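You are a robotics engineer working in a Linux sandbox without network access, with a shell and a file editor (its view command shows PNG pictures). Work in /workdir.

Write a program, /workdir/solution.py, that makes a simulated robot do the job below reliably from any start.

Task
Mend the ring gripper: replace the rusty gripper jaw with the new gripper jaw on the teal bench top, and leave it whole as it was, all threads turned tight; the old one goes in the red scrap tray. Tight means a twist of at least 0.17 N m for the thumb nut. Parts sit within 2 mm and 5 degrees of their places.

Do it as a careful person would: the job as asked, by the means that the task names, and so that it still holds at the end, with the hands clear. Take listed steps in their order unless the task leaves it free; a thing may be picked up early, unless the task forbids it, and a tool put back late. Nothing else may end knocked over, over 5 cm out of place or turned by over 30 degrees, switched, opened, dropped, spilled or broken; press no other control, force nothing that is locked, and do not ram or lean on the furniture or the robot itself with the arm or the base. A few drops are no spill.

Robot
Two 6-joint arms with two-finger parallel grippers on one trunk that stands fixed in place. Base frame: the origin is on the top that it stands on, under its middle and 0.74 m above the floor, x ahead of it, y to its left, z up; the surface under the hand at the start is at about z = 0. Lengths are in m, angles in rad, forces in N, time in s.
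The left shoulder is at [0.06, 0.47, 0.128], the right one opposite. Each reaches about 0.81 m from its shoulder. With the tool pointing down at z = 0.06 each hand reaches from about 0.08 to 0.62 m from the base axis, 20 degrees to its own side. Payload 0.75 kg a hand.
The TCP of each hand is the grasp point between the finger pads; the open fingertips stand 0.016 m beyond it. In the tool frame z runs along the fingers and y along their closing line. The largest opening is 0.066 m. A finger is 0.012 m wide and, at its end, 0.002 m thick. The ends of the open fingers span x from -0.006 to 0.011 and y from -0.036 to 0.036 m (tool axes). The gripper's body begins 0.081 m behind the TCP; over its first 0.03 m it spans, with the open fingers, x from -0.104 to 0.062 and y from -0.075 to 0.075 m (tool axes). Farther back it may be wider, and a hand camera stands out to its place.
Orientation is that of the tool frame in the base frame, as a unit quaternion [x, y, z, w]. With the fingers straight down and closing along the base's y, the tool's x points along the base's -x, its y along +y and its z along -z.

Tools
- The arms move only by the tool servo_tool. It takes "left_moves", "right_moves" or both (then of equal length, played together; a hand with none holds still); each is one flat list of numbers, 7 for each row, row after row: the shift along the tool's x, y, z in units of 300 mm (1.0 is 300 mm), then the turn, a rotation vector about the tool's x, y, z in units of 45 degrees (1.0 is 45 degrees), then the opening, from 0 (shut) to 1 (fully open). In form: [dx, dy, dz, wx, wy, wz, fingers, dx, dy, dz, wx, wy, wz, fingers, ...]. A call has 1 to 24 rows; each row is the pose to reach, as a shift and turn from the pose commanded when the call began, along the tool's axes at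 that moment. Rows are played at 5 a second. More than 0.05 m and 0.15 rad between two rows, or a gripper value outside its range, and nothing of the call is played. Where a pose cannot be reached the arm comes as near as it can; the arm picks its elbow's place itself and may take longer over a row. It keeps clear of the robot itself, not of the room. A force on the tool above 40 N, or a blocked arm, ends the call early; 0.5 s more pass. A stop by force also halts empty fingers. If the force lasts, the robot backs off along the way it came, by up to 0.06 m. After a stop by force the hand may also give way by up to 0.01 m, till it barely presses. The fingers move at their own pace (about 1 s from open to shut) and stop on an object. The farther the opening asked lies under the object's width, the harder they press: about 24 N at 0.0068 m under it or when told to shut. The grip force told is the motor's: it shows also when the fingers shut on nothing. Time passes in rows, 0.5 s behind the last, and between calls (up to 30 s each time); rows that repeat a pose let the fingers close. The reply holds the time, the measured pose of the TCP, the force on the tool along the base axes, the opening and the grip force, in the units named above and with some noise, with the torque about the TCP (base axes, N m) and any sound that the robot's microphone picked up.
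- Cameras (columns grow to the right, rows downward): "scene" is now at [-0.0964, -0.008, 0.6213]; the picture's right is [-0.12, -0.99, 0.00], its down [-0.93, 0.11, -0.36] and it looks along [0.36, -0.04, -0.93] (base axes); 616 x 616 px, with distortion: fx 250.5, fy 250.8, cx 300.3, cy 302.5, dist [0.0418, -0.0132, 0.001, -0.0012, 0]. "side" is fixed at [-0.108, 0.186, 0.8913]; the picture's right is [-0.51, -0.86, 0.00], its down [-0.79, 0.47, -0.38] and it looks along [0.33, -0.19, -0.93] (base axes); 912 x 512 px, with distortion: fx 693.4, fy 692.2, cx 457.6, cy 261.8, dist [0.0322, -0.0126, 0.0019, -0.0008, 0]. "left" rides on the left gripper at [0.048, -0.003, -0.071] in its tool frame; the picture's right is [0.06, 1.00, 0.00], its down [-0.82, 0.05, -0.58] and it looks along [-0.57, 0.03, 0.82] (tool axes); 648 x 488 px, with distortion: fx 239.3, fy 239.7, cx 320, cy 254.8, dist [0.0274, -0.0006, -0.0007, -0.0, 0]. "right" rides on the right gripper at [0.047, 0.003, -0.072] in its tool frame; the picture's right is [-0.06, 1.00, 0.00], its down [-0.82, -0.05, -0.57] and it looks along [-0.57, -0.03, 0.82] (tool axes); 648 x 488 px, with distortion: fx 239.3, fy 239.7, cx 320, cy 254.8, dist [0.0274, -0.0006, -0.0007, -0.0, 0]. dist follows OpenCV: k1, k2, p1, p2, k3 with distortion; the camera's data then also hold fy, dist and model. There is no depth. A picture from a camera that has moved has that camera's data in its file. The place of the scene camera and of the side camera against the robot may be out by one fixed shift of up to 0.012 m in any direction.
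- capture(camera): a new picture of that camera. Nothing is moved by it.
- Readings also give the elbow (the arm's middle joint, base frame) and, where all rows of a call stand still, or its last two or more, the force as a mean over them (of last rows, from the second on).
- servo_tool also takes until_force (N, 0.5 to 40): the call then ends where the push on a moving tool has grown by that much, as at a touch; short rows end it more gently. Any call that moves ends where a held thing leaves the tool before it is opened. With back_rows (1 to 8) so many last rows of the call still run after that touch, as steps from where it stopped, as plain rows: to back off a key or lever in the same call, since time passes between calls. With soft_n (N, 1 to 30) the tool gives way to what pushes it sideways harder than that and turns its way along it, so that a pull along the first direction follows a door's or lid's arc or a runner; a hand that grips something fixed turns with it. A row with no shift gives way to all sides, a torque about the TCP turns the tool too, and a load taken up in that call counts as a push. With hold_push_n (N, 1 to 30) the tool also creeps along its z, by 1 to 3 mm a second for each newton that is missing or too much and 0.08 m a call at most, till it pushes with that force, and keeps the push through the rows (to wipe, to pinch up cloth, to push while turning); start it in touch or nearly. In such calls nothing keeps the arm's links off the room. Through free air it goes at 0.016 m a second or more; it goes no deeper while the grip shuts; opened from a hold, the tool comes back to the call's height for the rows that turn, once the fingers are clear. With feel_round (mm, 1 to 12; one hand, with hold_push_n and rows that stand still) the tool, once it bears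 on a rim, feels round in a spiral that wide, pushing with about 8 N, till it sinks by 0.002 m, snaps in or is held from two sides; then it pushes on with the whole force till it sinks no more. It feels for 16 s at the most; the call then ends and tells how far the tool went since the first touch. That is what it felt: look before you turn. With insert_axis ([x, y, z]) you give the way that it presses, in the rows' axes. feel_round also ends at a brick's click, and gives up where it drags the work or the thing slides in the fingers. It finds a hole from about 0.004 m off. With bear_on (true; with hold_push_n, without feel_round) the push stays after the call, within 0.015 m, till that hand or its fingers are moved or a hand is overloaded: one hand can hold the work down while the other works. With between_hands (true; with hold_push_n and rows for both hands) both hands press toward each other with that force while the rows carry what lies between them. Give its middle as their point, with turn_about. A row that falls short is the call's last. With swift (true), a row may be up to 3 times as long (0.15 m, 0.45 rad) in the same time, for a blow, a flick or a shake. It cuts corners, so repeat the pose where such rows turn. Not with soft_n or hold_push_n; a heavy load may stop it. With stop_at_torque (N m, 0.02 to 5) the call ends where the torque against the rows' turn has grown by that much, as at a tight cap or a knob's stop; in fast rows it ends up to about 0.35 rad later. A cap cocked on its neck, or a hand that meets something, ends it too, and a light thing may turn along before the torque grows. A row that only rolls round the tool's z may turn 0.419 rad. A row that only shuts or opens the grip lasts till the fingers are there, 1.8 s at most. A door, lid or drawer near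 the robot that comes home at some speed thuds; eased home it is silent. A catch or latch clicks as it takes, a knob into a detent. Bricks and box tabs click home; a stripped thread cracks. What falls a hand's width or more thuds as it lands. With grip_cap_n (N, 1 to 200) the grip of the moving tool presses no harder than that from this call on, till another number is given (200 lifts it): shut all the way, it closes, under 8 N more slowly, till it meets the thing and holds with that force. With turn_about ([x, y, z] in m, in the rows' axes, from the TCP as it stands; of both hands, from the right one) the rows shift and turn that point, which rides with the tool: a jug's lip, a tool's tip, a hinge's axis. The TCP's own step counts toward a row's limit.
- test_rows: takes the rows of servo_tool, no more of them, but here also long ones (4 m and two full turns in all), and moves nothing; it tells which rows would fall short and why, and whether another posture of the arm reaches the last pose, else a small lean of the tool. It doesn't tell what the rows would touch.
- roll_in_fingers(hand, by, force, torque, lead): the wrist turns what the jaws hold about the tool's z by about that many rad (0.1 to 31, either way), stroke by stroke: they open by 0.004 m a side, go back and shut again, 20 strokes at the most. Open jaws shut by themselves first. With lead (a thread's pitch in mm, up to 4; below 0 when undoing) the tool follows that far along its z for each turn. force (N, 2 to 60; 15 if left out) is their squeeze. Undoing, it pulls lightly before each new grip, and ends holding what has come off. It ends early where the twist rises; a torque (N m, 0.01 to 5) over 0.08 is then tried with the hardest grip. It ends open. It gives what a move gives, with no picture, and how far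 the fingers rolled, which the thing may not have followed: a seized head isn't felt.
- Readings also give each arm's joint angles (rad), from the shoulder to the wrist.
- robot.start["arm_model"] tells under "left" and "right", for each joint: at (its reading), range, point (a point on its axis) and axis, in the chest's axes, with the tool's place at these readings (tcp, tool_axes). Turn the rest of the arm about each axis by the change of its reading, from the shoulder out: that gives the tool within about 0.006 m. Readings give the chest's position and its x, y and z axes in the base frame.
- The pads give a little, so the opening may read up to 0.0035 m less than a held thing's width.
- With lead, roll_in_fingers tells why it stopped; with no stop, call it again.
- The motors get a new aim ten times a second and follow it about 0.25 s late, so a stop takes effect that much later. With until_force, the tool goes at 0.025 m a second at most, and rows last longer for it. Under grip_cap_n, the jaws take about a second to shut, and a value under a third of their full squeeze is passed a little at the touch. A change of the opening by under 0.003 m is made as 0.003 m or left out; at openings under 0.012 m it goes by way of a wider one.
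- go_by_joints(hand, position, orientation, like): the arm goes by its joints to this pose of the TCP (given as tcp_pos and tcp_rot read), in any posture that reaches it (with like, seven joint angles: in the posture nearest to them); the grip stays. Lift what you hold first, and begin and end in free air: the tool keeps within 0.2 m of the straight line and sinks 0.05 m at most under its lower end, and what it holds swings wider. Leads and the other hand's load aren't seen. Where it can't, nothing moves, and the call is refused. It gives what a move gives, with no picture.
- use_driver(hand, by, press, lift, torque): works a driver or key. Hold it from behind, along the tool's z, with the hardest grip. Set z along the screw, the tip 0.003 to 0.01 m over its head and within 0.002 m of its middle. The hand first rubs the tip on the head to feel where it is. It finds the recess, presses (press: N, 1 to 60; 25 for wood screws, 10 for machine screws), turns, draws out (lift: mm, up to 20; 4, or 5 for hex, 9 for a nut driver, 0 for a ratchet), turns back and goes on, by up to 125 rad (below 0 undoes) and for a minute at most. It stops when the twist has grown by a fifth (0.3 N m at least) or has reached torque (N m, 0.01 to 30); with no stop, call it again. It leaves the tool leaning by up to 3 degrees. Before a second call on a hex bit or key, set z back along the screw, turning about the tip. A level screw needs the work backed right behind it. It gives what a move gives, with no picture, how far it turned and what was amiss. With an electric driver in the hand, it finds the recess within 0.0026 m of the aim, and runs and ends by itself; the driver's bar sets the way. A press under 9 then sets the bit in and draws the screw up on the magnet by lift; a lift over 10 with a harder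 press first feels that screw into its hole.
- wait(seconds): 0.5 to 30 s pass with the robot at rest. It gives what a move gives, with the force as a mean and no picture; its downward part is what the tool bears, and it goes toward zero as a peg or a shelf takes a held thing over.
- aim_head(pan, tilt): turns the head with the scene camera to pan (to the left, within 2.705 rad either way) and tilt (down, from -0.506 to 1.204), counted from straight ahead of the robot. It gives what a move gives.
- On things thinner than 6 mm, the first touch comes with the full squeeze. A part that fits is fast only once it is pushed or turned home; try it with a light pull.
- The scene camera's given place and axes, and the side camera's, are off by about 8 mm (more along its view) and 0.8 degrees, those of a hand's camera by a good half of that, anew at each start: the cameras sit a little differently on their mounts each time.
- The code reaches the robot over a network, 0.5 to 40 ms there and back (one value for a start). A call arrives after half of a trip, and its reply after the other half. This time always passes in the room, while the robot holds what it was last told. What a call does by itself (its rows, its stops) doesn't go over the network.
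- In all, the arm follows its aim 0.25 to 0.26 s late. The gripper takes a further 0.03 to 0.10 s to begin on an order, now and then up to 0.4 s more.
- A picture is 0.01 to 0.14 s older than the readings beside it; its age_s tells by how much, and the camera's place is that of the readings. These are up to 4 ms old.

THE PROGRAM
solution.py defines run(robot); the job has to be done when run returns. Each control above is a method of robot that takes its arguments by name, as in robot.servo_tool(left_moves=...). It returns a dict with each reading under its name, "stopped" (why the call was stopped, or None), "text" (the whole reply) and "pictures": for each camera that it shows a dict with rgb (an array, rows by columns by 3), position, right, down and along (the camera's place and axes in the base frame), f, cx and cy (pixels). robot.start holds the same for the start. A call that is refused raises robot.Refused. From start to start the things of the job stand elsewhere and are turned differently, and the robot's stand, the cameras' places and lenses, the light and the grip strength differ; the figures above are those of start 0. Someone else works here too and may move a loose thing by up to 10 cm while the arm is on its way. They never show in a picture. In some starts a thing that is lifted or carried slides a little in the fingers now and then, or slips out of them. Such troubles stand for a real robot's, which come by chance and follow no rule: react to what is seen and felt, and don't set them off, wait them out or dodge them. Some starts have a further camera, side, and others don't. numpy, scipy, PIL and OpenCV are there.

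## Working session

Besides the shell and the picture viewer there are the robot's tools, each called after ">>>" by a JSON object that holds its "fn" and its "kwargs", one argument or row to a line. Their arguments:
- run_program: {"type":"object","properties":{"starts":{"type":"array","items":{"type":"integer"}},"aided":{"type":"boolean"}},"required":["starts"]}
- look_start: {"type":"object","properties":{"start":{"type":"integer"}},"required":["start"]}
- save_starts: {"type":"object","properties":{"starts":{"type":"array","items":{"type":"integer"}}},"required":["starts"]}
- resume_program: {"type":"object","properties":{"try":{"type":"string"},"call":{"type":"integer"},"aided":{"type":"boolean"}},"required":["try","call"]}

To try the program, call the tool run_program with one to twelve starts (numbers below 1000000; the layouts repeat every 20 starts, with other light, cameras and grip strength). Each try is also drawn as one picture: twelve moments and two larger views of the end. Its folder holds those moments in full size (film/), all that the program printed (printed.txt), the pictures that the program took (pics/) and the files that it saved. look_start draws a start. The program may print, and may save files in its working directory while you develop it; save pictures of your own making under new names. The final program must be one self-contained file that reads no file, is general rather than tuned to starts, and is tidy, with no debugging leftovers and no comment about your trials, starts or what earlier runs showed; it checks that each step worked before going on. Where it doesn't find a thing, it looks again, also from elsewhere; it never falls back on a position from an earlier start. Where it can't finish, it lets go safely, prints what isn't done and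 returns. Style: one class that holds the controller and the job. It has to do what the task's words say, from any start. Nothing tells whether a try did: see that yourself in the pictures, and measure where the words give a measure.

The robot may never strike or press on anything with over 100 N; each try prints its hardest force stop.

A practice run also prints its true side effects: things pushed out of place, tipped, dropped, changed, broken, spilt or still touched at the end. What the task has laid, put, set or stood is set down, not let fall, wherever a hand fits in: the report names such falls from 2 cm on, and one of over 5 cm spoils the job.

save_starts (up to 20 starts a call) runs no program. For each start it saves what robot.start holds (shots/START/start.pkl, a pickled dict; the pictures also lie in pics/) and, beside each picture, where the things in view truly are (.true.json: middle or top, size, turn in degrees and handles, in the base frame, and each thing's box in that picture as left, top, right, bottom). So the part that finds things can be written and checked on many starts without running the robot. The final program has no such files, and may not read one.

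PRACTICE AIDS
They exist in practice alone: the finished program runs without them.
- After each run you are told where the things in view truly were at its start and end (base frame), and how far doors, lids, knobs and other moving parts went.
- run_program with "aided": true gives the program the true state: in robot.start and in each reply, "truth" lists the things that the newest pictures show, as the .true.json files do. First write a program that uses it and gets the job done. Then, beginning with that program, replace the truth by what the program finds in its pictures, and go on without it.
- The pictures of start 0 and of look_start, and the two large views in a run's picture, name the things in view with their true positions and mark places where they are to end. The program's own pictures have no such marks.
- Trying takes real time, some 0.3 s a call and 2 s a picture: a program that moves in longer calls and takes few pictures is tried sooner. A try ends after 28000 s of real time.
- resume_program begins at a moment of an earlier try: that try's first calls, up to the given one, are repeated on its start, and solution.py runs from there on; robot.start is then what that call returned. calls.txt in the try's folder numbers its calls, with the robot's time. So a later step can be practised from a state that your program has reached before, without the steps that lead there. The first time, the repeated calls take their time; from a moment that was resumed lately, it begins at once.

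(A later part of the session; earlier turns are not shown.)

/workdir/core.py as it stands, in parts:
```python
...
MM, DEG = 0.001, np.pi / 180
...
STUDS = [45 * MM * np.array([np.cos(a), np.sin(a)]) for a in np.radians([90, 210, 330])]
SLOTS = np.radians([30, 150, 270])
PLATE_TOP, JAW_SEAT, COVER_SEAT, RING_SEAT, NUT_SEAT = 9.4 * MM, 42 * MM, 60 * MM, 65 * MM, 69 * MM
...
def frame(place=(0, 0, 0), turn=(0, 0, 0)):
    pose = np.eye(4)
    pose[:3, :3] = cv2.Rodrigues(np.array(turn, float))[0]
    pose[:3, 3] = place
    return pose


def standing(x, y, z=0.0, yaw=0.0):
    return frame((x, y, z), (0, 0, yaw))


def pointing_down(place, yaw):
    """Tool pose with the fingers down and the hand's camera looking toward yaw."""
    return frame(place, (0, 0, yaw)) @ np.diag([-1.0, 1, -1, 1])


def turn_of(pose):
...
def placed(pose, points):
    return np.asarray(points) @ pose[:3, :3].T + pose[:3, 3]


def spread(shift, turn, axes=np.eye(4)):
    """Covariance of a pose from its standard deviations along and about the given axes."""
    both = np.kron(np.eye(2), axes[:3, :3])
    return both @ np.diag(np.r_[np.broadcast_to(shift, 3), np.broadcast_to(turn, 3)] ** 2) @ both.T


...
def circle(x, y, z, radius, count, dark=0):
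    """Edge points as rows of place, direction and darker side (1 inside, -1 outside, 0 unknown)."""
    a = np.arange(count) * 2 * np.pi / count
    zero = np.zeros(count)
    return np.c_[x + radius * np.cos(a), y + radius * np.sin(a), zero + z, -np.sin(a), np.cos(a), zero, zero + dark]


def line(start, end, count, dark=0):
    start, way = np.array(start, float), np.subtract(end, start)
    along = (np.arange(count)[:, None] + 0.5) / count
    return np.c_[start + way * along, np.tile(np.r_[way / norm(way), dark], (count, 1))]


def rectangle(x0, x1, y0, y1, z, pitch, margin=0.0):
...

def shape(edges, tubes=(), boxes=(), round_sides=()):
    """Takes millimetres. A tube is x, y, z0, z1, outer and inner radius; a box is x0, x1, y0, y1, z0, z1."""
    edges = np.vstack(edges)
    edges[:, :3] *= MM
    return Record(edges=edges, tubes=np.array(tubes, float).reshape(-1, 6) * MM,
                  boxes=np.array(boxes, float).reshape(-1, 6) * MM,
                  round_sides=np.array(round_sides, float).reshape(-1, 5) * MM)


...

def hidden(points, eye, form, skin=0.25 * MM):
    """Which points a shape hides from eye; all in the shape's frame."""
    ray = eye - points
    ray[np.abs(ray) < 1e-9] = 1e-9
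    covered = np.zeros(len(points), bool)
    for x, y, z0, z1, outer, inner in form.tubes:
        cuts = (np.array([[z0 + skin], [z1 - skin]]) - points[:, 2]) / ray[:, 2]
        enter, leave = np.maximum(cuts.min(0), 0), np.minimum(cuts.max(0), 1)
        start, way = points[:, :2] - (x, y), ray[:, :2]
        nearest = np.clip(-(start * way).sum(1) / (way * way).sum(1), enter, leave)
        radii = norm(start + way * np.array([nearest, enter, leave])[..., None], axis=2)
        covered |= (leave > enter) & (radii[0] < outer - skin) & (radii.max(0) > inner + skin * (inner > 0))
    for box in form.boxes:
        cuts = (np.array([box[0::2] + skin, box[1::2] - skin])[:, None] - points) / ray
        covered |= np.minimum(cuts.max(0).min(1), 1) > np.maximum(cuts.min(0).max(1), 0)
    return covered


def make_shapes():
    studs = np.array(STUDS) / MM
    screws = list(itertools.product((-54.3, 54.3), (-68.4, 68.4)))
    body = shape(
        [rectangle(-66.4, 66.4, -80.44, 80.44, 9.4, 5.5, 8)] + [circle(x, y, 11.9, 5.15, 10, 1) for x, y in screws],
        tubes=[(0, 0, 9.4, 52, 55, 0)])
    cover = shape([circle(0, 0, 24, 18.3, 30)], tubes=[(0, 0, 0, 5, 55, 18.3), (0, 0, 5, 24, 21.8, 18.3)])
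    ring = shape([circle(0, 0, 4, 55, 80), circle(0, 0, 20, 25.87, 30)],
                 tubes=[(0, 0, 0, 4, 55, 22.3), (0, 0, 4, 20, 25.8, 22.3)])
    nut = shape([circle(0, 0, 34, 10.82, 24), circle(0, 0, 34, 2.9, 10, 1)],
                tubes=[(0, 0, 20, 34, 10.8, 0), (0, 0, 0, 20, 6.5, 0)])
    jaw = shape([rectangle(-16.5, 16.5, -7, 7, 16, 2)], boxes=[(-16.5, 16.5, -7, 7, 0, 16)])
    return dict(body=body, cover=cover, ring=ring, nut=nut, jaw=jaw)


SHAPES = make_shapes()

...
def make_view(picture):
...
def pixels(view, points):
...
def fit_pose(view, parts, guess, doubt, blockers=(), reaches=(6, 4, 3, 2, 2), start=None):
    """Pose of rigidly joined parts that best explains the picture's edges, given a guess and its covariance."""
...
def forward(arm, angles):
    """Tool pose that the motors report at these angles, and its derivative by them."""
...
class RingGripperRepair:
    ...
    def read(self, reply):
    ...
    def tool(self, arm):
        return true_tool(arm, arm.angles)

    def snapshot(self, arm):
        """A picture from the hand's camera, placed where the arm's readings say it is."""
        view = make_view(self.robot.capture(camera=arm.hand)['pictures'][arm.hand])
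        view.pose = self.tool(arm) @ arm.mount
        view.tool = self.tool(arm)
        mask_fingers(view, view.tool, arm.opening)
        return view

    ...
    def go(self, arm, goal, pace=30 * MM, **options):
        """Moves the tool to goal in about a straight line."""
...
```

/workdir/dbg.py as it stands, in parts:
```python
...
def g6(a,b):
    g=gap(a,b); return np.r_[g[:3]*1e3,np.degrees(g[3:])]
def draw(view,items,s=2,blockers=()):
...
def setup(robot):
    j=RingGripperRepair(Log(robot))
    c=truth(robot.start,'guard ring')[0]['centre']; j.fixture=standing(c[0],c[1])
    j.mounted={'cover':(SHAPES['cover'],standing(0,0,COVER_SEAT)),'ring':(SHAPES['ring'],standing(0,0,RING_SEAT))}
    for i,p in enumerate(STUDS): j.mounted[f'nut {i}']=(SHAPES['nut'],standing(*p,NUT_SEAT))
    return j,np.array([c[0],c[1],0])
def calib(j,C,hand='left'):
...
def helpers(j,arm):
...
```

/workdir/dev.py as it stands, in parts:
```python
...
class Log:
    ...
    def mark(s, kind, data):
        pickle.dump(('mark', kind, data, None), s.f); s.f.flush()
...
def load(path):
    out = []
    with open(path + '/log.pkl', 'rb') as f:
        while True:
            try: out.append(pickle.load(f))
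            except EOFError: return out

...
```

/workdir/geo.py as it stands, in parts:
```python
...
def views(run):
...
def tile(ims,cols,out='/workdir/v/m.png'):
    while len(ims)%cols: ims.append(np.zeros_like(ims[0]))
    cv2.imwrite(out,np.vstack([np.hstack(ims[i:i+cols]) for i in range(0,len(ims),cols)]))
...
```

View /workdir/v/m.png

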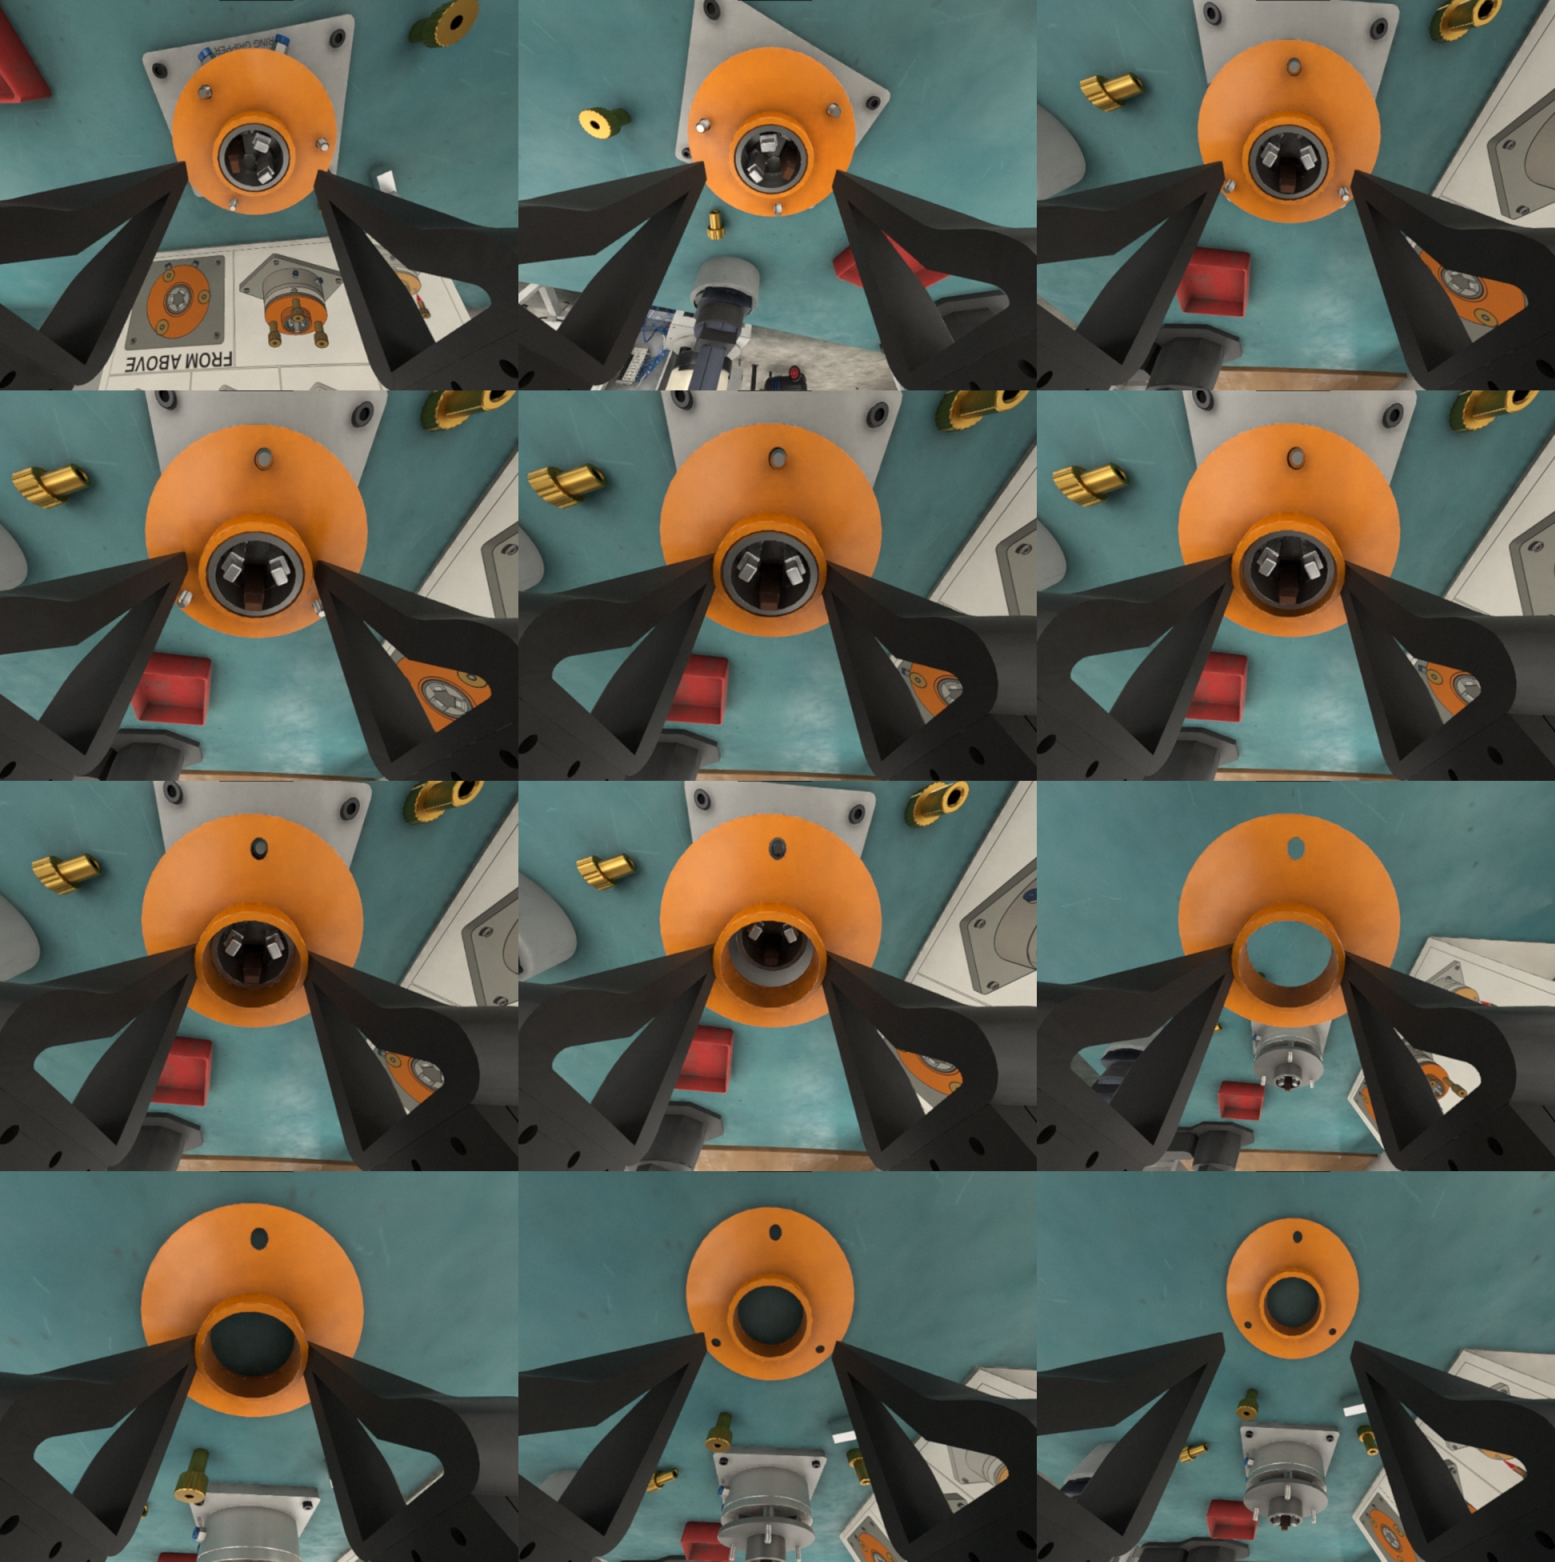

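```bash
cd /workdir && python - <<'EOF'
from geo import *
V=views('008_start7')
tile([V[i].rgb[:330,100:540,::-1] for i in (12,17,19,20,21,22,23,25,27,28,29,31)],4)
EOF
```

```text
(no output)
```

View /workdir/v/m.png

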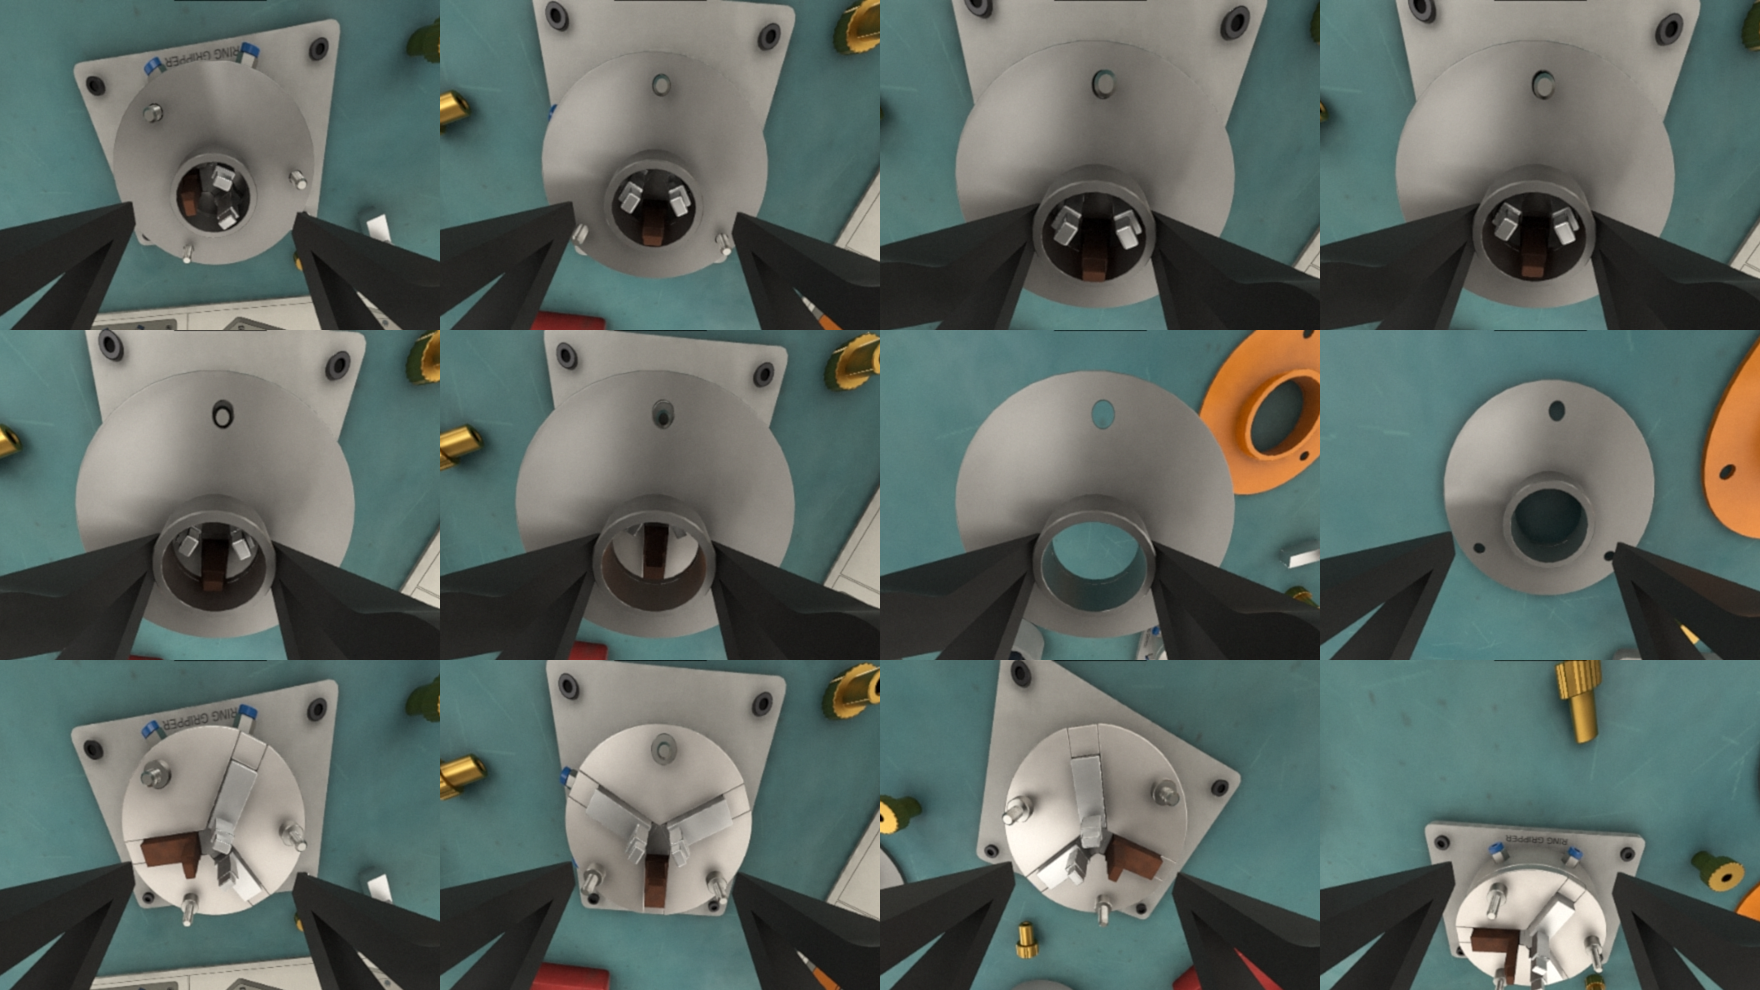

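```bash
cd /workdir && python - <<'EOF'
s=open('core.py').read()
a=s.index("def shape(edges");b=s.index("def hidden(")
s=s[:a]+'''def shape(edges, tubes=(), boxes=(), rounds=()):
    """Takes millimetres. A tube is x, y, z0, z1, outer and inner radius; a box is x0, x1, y0, y1, z0, z1.

    Tubes and boxes hide what lies behind them; rounds (x, y, z0, z1, radius) are cylinders seen by their outline.
    """
    edges = np.vstack(edges)
    edges[:, :3] *= MM
    return Record(edges=edges, tubes=np.reshape(tubes, (-1, 6)) * MM, boxes=np.reshape(boxes, (-1, 6)) * MM,
                  rounds=np.reshape(rounds, (-1, 5)) * MM)


def outline(form, eye):
    """The edges of a shape, with the outlines of its rounds as they look from eye."""
    edges = [form.edges]
    for x, y, z0, z1, radius in form.rounds:
        rim = circle(x, y, 0, radius, int(8 + 1400 * radius))
        facing = ((eye - rim[:, :3])[:, :2] * (rim[:, :2] - (x, y))).sum(1) > 0
        edges += [rim[facing != (eye[2] > z1)] + (0, 0, z1, 0, 0, 0, 0), rim[facing != (eye[2] < z0)] + (0, 0, z0, 0, 0, 0, 0)]
        bearing, distance = np.arctan2(eye[1] - y, eye[0] - x), np.hypot(eye[0] - x, eye[1] - y)
        if distance > 1.5 * radius:
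            for a in bearing + np.arccos(radius / distance) * np.array([-1, 1]):
                foot = np.array([x + radius * np.cos(a), y + radius * np.sin(a), 0])
                edges.append(line(foot + (0, 0, z0), foot + (0, 0, z1), int((z1 - z0) / (3 * MM)) + 1))
    return np.vstack(edges)


'''+s[b:]
a=s.index("def make_shapes");b=s.index("SHAPES = ")
s=s[:a]+'''def box_edges(x0, x1, y0, y1, z0, z1):
    uprights = [line((x, y, z0 + 1), (x, y, z1 - 1), int((z1 - z0) / 3)) for x in (x0, x1) for y in (y0, y1)]
    return np.vstack([rectangle(x0, x1, y0, y1, z1, 1.5, 0.8)] + uprights)


def make_shapes():
    studs = np.array(STUDS) / MM
    screws = itertools.product((-54.3, 54.3), (-68.4, 68.4))
    body = shape([rectangle(-66.4, 66.4, -80.44, 80.44, 9.4, 5.5, 8), circle(0, 0, 49.6, 55.05, 70)]
                 + [circle(x, y, 11.9, 5.15, 12, 1) for x, y in screws],
                 tubes=[(0, 0, 9.4, 49.6, 55.05, 0)] + [(x, y, 49.6, top, radius, 0) for x, y in studs
                                                        for top, radius in ((60, 6), (76.8, 3))],
                 rounds=[(x, y, *size) for x, y in studs for size in ((49.6, 60, 6), (60, 76.8, 3))])

    def flanged(thickness, height, collar, bore):
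        return shape([circle(0, 0, height, bore, 36), circle(0, 0, height, collar, 36), circle(0, 0, 0, bore, 36)]
                     + [circle(x, y, thickness, 3.2, 14) for x, y in studs],
                     tubes=[(0, 0, 0, thickness, 55, bore), (0, 0, 0, height, collar, bore)],
                     rounds=[(0, 0, 0, thickness, 55)])

    nut = shape([circle(0, 0, 34, 2.9, 10, 1)], tubes=[(0, 0, 20, 34, 10.8, 0), (0, 0, 0, 20, 6.5, 0)],
                rounds=[(0, 0, 20, 34, 10.82), (0, 0, 0, 20, 6.5)])
    blocks = [(-16.5, 16.5, -7, 7, 0, 17.7), (-16.5, -9.5, -5, 5, 17.7, 39.8), (-16.5, -11.5, -4, 4, 39.8, 48)]
    jaw = shape([box_edges(*block) for block in blocks] + [rectangle(-16.5, 16.5, -7, 7, 0, 2, 0.8)], boxes=blocks)
    return dict(body=body, cover=flanged(5, 24, 21.8, 18.25), ring=flanged(4, 20, 25.9, 22.5), nut=nut, jaw=jaw)


'''+s[b:]
open('core.py','w').write(s)
EOF
cat > an17.py <<'EOF'
from geo import *
V=views('008_start7');F=standing(.25,.03)
B=[(SHAPES['body'],np.eye(4))]
jaws=[(SHAPES['jaw'],F@standing(0,0,JAW_SEAT,a)@standing(25.5*MM,0)) for a in SLOTS]
ims=[]
for i,name in ((2,'ring'),(4,'ring'),(6,'ring'),(17,'cover'),(19,'cover'),(21,'cover'),(27,None),(28,None),(30,None)):
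    v=V[i];bl=list(jaws)
    parts=B+([(SHAPES['cover'],standing(0,0,COVER_SEAT))] if name=='ring' else [])
    if name:
        seat=F@standing(0,0,RING_SEAT if name=='ring' else COVER_SEAT)
        g=seat if v.tag!='up' else v.tool@inv(V[4 if name=='ring' else 19].tool)@seat
        f=fit_pose(v,[(SHAPES[name],np.eye(4))],g,spread(2*MM,2*DEG),bl)
        print(i,v.tag,name,round(f.share,2),f.count,g6(seat,f.pose),np.sqrt(np.diag(f.doubt))*np.r_[[1e3]*3,[57]*3])
        bl.append((SHAPES[name],f.pose))
    b=fit_pose(v,parts,F,spread(1*MM,.3*DEG),bl,(4,3,2,2))
    print('    body',round(b.share,2),b.count,g6(F,b.pose),np.sqrt(np.diag(b.doubt))*np.r_[[1e3]*3,[57]*3])
    items=[(parts,b.pose)]+([([(SHAPES[name],np.eye(4))],f.pose)] if name else [])
    ims.append(draw(v,items,2,jaws)[:600,340:940])
tile(ims,3)
EOF
python an17.py
```

```text
2 above ring 0.77 158 [-0.03  0.01  0.04 -0.09 -0.03  0.15] [0.04 0.04 0.09 0.13 0.15 0.16]
    body 0.83 132 [ 0.07 -0.01 -0.1   0.09 -0.07  0.08] [0.1  0.11 0.15 0.09 0.08 0.08]
4 shut ring 0.79 121 [-0.11  0.04 -0.01 -0.09 -0.07 -0.12] [0.05 0.03 0.07 0.11 0.14 0.17]
    body 0.82 95 [ 0.18 -0.45  0.03 -0.21 -0.04  0.11] [0.11 0.14 0.11 0.1  0.08 0.1 ]
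6 up ring 0.78 121 [-0.37 -0.5  14.05  0.55 -0.02 -0.01] [0.05 0.03 0.07 0.11 0.15 0.15]
    body 0.76 74 [ 0.01  0.07  0.2  -0.11 -0.02  0.  ] [0.12 0.12 0.2  0.15 0.09 0.1 ]
17 above cover 0.68 132 [-0.    0.13 -0.08  0.04 -0.15  0.77] [0.05 0.05 0.1  0.12 0.14 0.14]
    body 0.73 60 [ 0.07 -0.01 -0.01 -0.08 -0.08  0.1 ] [0.09 0.11 0.2  0.12 0.1  0.08]
19 shut cover 0.73 98 [-0.19  0.06  0.   -0.09  0.34 -0.37] [0.05 0.04 0.07 0.1  0.14 0.17]
    body 0.65 28 [ 0.09  0.08 -0.28  0.07 -0.2   0.09] [0.15 0.18 0.25 0.15 0.08 0.15]
21 up cover 0.72 105 [ 0.33  0.96 14.3   1.    0.29  0.16] [0.05 0.04 0.07 0.11 0.14 0.14]
    body 0.67 22 [ 0.14  0.25  0.04  0.01 -0.01  0.05] [0.21 0.15 0.36 0.28 0.28 0.14]
    body 0.81 247 [ 0.02 -0.06  0.09  0.12  0.01 -0.  ] [0.05 0.06 0.11 0.07 0.07 0.05]
    body 0.83 237 [ 0.03 -0.01  0.15 -0.01  0.08 -0.01] [0.06 0.05 0.11 0.07 0.07 0.05]
    body 0.89 237 [ 0.    0.09  0.2  -0.   -0.06  0.03] [0.09 0.13 0.14 0.11 0.09 0.07]
```

View /workdir/v/m.png

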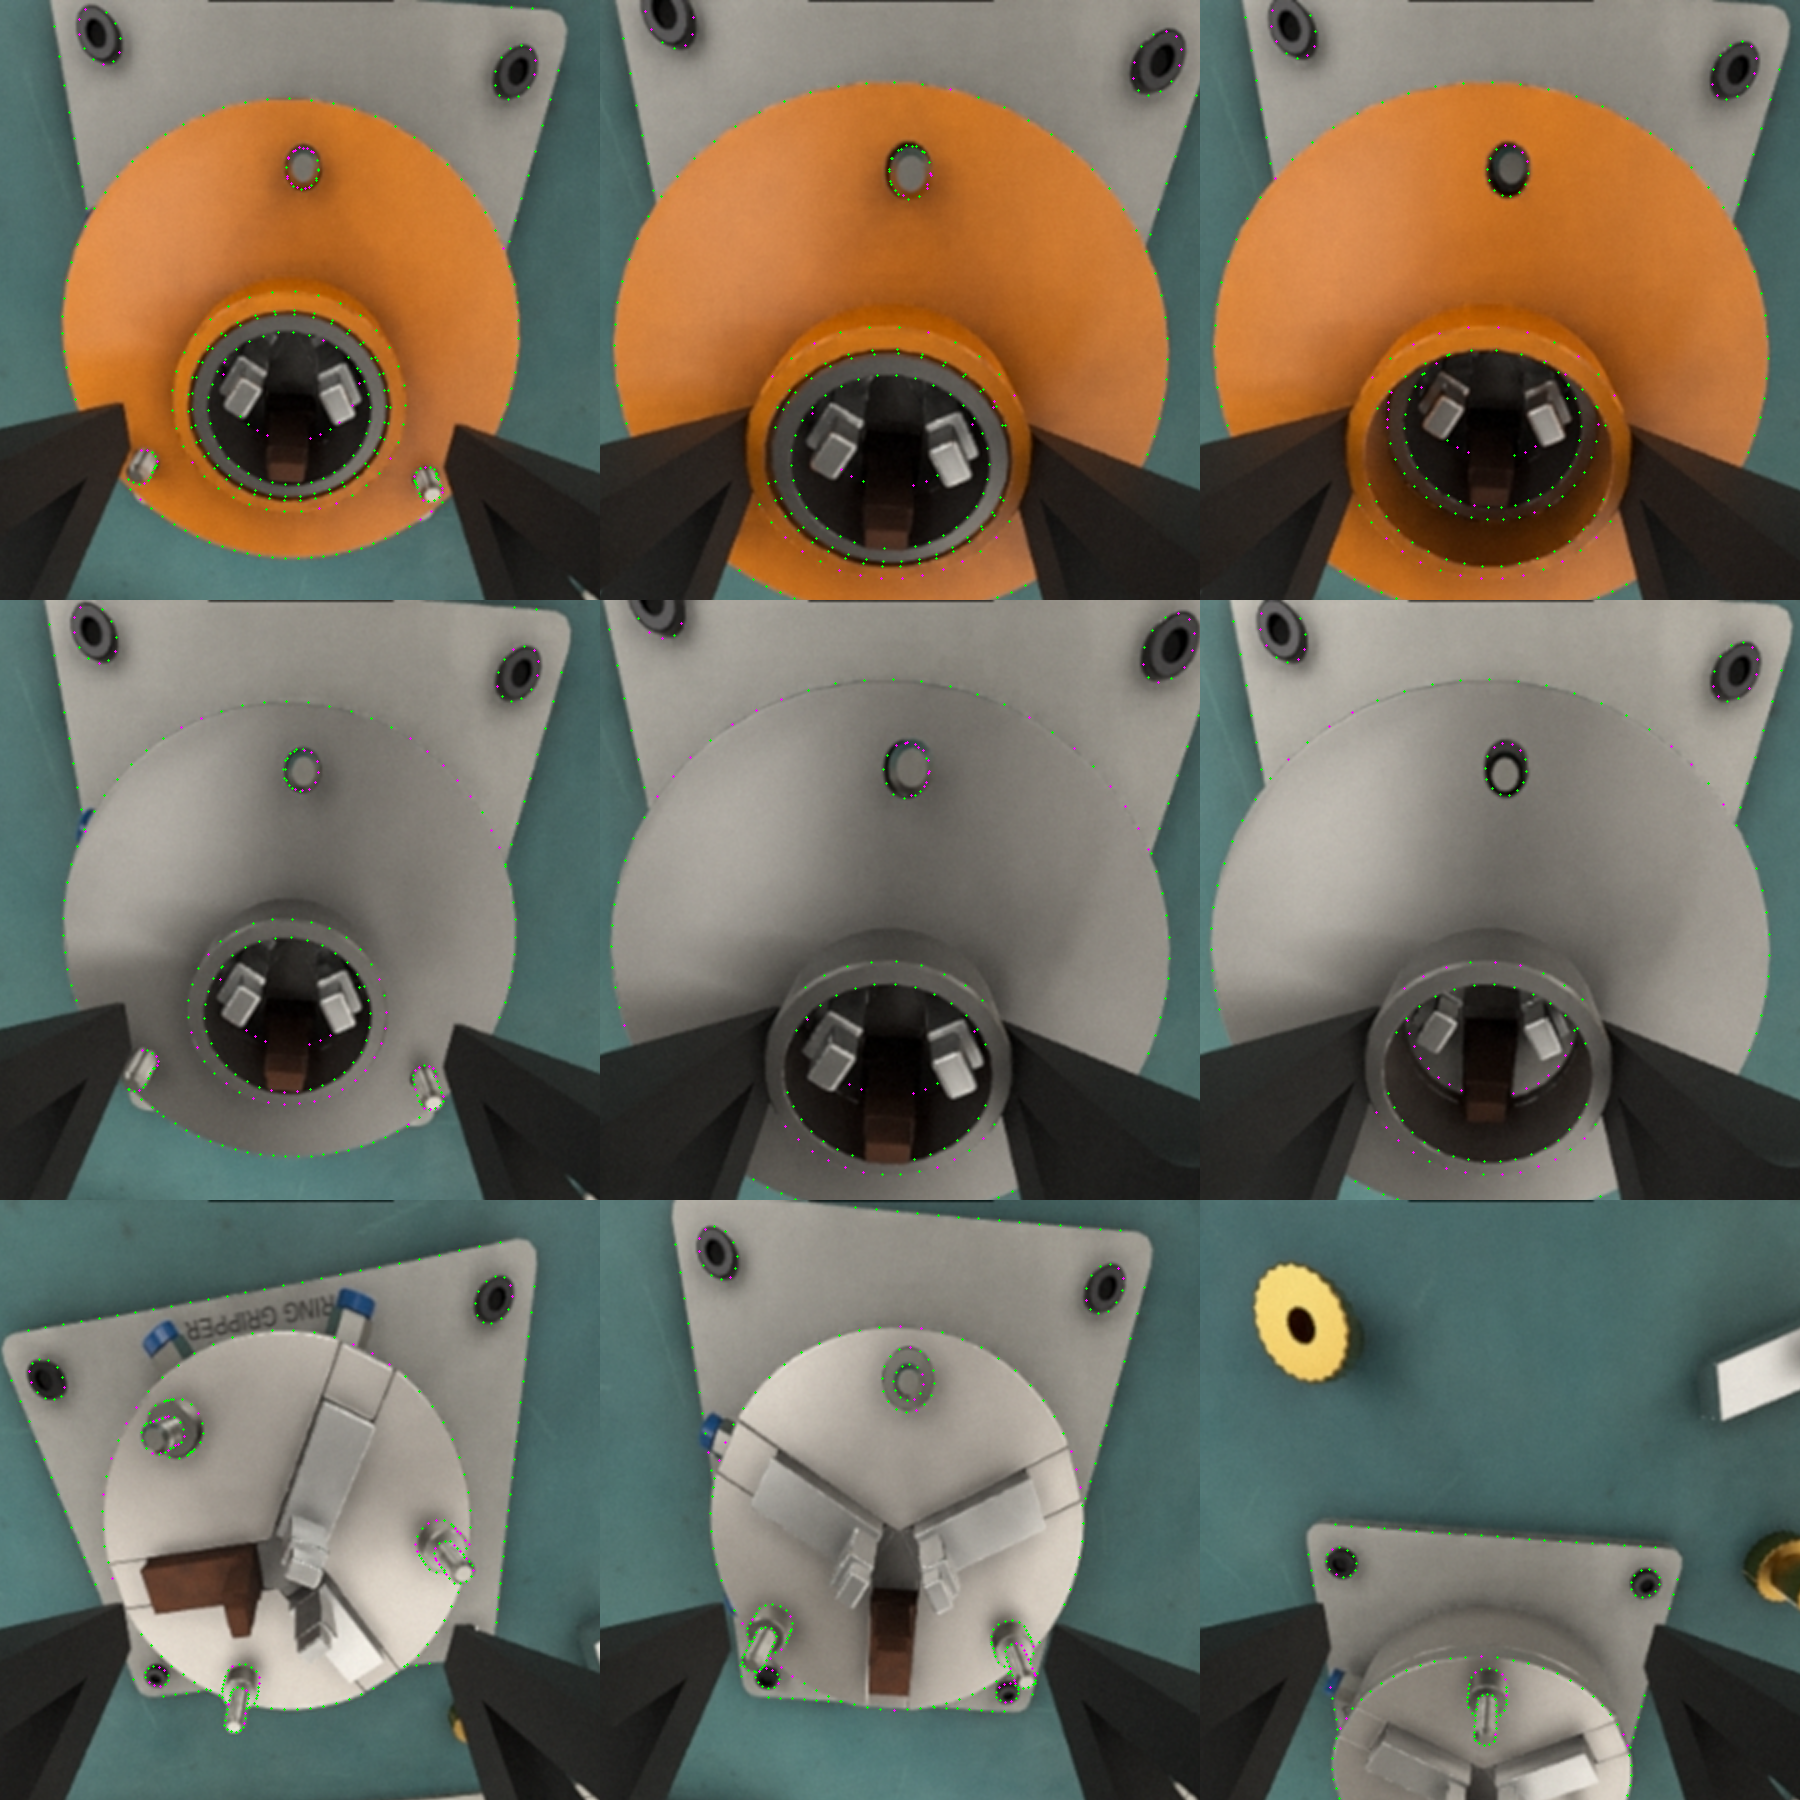

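```bash
cd /workdir && cat > solution.py <<'EOF'
import sys; sys.path.insert(0,'/workdir')
from dbg import *
def run(robot):
    j,C=setup(robot)
    L=calib(j,C,'left'); j.go(L,pointing_down([.25,.36,.24],0))
    R=calib(j,C,'right')
    look,st=helpers(j,R)
    for yaw,p in ((0,(.2,.0,.22)),(.5,(.25,-.12,.2)),(3.14,(.22,-.03,.25)),(2.4,(.16,-.12,.22))):
        j.go(R,pointing_down(p,yaw)); look('room')
    P=pointing_down([.2,-.2,.22],1.57)@frame(turn=(0,-.75,0))
    j.go(R,P)
    for yaw in (0,-1.57,-.8,-2.4):
        j.go(L,pointing_down([.2,.08,.14],yaw))
        v=j.snapshot(R); j.robot.mark('view',('hand',v.pose,v.tool,R.opening,j.tool(L)))
        for cam in ('scene','side'): j.robot.capture(camera=cam)
    j.go(R,pointing_down([.25,-.36,.24],0))
    for yaw in np.radians([0,-45,-90,-135,-180,45,90]):
        for p in ((.061,.058,.104),(.111,.008,.104)):
            g=pointing_down(p,yaw);s=inv(forward(L,L.aim)[0])@g
            r=j.robot.test_rows(left_moves=[*(s[:3,3]/.3),*(turn_of(s)/(np.pi/4)),.5])
            print(round(np.degrees(yaw)),p,r['text'][:300].replace('\n',' | '))
EOF
```

```text
(no output)
```

>>> {"fn": "run_program", "kwargs": {
  "starts": [7],
  "aided": true
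}}

```text
start 7: the program ran to its end; ended at 71 s after 61 calls; force stops 0; side effects: none; picture: runs/019_start7/film.png
truly, at the start (base frame, m): gripper jaw middle [0.324, 0.161, 0.024], turned -156.0 degrees; gripper jaw middle [0.272, 0.043, 0.066], turned 30.0 degrees; gripper jaw middle [0.228, 0.043, 0.066], turned 150.0 degrees; jaw cover middle [0.25, 0.03, 0.072], turned -90.0 degrees; guard ring middle [0.25, 0.03, 0.075], turned -90.0 degrees; thumb nut middle [0.289, 0.008, 0.086], turned -90.0 degrees; thumb nut middle [0.25, 0.075, 0.086], turned -90.0 degrees; thumb nut middle [0.211, 0.008, 0.086], turned -90.0 degrees; rusty gripper jaw middle [0.25, 0.005, 0.066], turned -90.0 degrees; red scrap tray top [0.147, -0.201, 0.004], turned -96.0 degrees; leaflet middle [0.503, 0.026, 0.133], turned -90.0 degrees; scrap tray middle [0.147, -0.201, 0.015], turned -96.0 degrees
truly, at the end (base frame, m): gripper jaw middle [0.324, 0.161, 0.024], turned -156.0 degrees; gripper jaw middle [0.272, 0.043, 0.066], turned 30.0 degrees; gripper jaw middle [0.228, 0.043, 0.066], turned 150.0 degrees; jaw cover middle [0.25, 0.03, 0.072], turned -90.0 degrees; guard ring middle [0.25, 0.03, 0.075], turned -90.0 degrees; thumb nut middle [0.289, 0.008, 0.086], turned -90.0 degrees; thumb nut middle [0.25, 0.075, 0.086], turned -90.0 degrees; thumb nut middle [0.211, 0.008, 0.086], turned -90.0 degrees; rusty gripper jaw middle [0.25, 0.005, 0.066], turned -90.0 degrees; red scrap tray top [0.147, -0.201, 0.004], turned -96.0 degrees; scrap tray middle [0.147, -0.201, 0.015], turned -96.0 degrees; leaflet middle [0.503, 0.026, 0.133], turned -90.0 degrees
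mount 0.9714285714285714 [ 48.07  -0.9  -74.14]
cal True 0.86 445 [ 3.98  5.8   0.87  1.32  0.95 -2.75]
cal True 0.87 439 [ 1.01  0.07 -0.59  0.17 -0.34 -0.02]
cal True 0.89 409 [-0.29 -0.59  0.13  0.09  0.03  0.08]
cal True 0.82 441 [-0.88  0.21 -0.57 -0.04  0.04 -0.03]
mount 1.0 [ 49.29   1.35 -70.25]
cal True 0.79 417 [-1.61  1.38  1.12  1.88  1.    2.89]
cal True 0.89 455 [ 1.32  0.48  0.13 -0.41 -0.24 -0.27]
cal True 0.89 418 [ 0.25  0.42  0.05 -0.03  0.04 -0.03]
cal True 0.79 426 [-0.75 -0.64 -0.15 -0.    0.    0.11]
room True 0.85 458 corr [-0.07 -0.1  -0.08 -0.01 -0.26  0.04] tool [-48.47 -30.18 220.39] w 0.066
room True 0.77 238 corr [ 0.21  0.04  0.06 -0.    0.03 -0.03] tool [   0.1  -148.09  201.39] w 0.066
room True 0.89 481 corr [ 0.2  -0.22  0.5   0.05  0.12 -0.05] tool [-30.82 -60.98 249.85] w 0.066
room True 0.8 376 corr [-0.17  0.05  0.51 -0.03  0.05  0.04] tool [ -89.67 -150.7   221.81] w 0.066
0 (0.061, 0.058, 0.104) every row is in reach
0 (0.111, 0.008, 0.104) every row is in reach
-45 (0.061, 0.058, 0.104) every row is in reach
-45 (0.111, 0.008, 0.104) every row is in reach
-90 (0.061, 0.058, 0.104) every row is in reach
-90 (0.111, 0.008, 0.104) every row is in reach
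-135 (0.061, 0.058, 0.104) left hand would fall short: row 1 (row 1: the arm would meet the robot's body; short by 0.009 m and 0.0 rad; no clear posture reaches the last pose from here; it does with the tool turned by [0.192, 0.192, 0.0] rad about the base axes)
-135 (0.111, 0.008, 0.104) every row is in reach
-180 (0.061, 0.058, 0.104) every row is in reach
-180 (0.111, 0.008, 0.104) every row is in reach
45 (0.061, 0.058, 0.104) left hand would fall short: row 1 (row 1: joint 6 at its end (1 is at the shoulder); short by 0.043 m and 0.977 rad; another posture of the arm reaches the last pose)
45 (0.111, 0.008, 0.104) left hand would fall short: row 1 (row 1: joint 6 at its end (1 is at the shoulder); short by 0.037 m and 1.047 rad; another posture of the arm reaches the last pose)
90 (0.061, 0.058, 0.104) left hand would fall short: row 1 (row 1: joint 6 at its end (1 is at the shoulder); short by 0.004 m and 0.087 rad; no clear posture reaches the last pose from here; it does with the tool turned by [0.0, -0.262, 0.0] rad about the base axes)
90 (0.111, 0.008, 0.104) left hand would fall short: row 1 (row 1: joint 6 at its end (1 is at the shoulder); short by 0.009 m and 0.192 rad; another posture of the arm reaches the last pose)
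```

```bash
cd /workdir && cat > an18.py <<'EOF'
from geo import *
L=load('runs/019_start7');tools=[b[4] for k,a,b,c in L if k=='mark' and b[0]=='hand']
V=views('019_start7')
ims=[]
for v,T in zip(V[4:],tools):
    im=cv2.resize(np.clip(v.rgb[...,::-1]*1.8,0,255).astype(np.uint8),None,fx=2,fy=2,interpolation=cv2.INTER_CUBIC)
    for z in (-81,-111):
        P=np.array([(-104,-75,z),(62,-75,z),(62,75,z),(-104,75,z)])*MM
        cv2.polylines(im,[(pixels(v,placed(T,P))*2).astype(np.int32)],True,(0,255,0),1)
    for z in (0,-50,-100,-150,-200): cv2.circle(im,tuple((pixels(v,placed(T,[[0,0,z*MM]]))[0]*2).astype(int)),3,(0,0,255),-1)
    ims.append(im[100:800,300:1000][::-1,::-1])
tile(ims,2)
EOF
python an18.py
```

```text
(no output)
```

View /workdir/v/m.png

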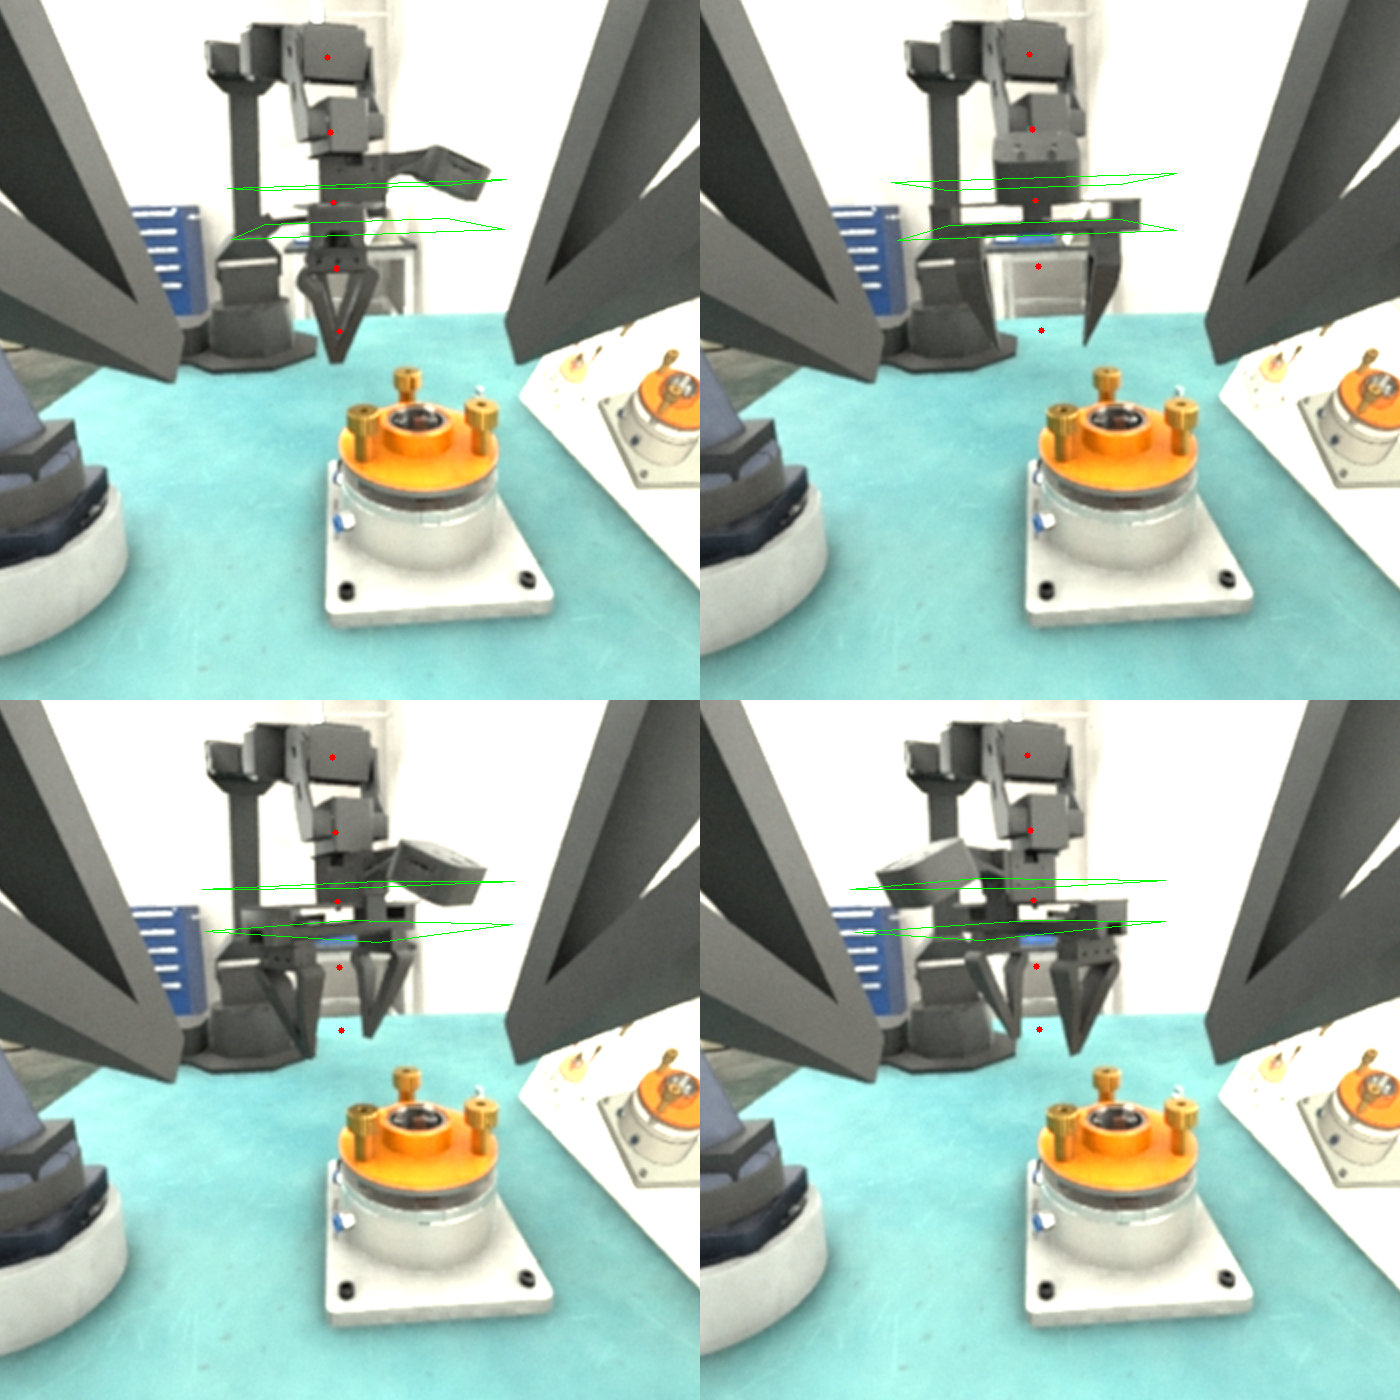

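```bash
cd /workdir && cat > an19.py <<'EOF'
from geo import *
V=views('019_start7');L=load('runs/019_start7')
S=[make_view(b['pictures'][a['camera']]) for k,a,b,c in L if k=='capture' and a['camera'] in('scene','side')][:2]
ims=[]
def poly(im,v,P,col,s):
    P=np.array(P,float);Q=np.vstack([np.linspace(a,b,20) for a,b in zip(P,P[1:])])
    Q=Q[placed(inv(v.pose),Q)[:,2]>.03]
    if len(Q)>1: cv2.polylines(im,[((pixels(v,Q)+.5)*s).astype(np.int32)],False,col,1)
for v in V[:5]+S[:1]:
    s=1
    im=np.ascontiguousarray(v.rgb[...,::-1])
    x0=.503-.0965
    poly(im,v,[(x0,.236,0),(x0,-.184,0),(x0+.193,-.184,.265),(x0+.193,.236,.265),(x0,.236,0)],(0,255,0),s)
    poly(im,v,[(x0,-.184,0),(x0+.134,-.184,.265),(x0+.134,.236,.265),(x0,.236,0)],(0,0,255),s)
    for z,x,r in ((0,0,.05),(.04,0,.05),(.1,-.01,.02),(.2,-.03,.02),(.3,-.05,.02)):
        a=np.linspace(0,6.29,20);poly(im,v,np.c_[x+r*np.cos(a),r*np.sin(a),z+0*a],(0,255,255),s)
    ims.append(cv2.copyMakeBorder(im[:488],0,0,0,648-im.shape[1],0))
tile(ims,3)
EOF
python an19.py
```

```text
(no output)
```

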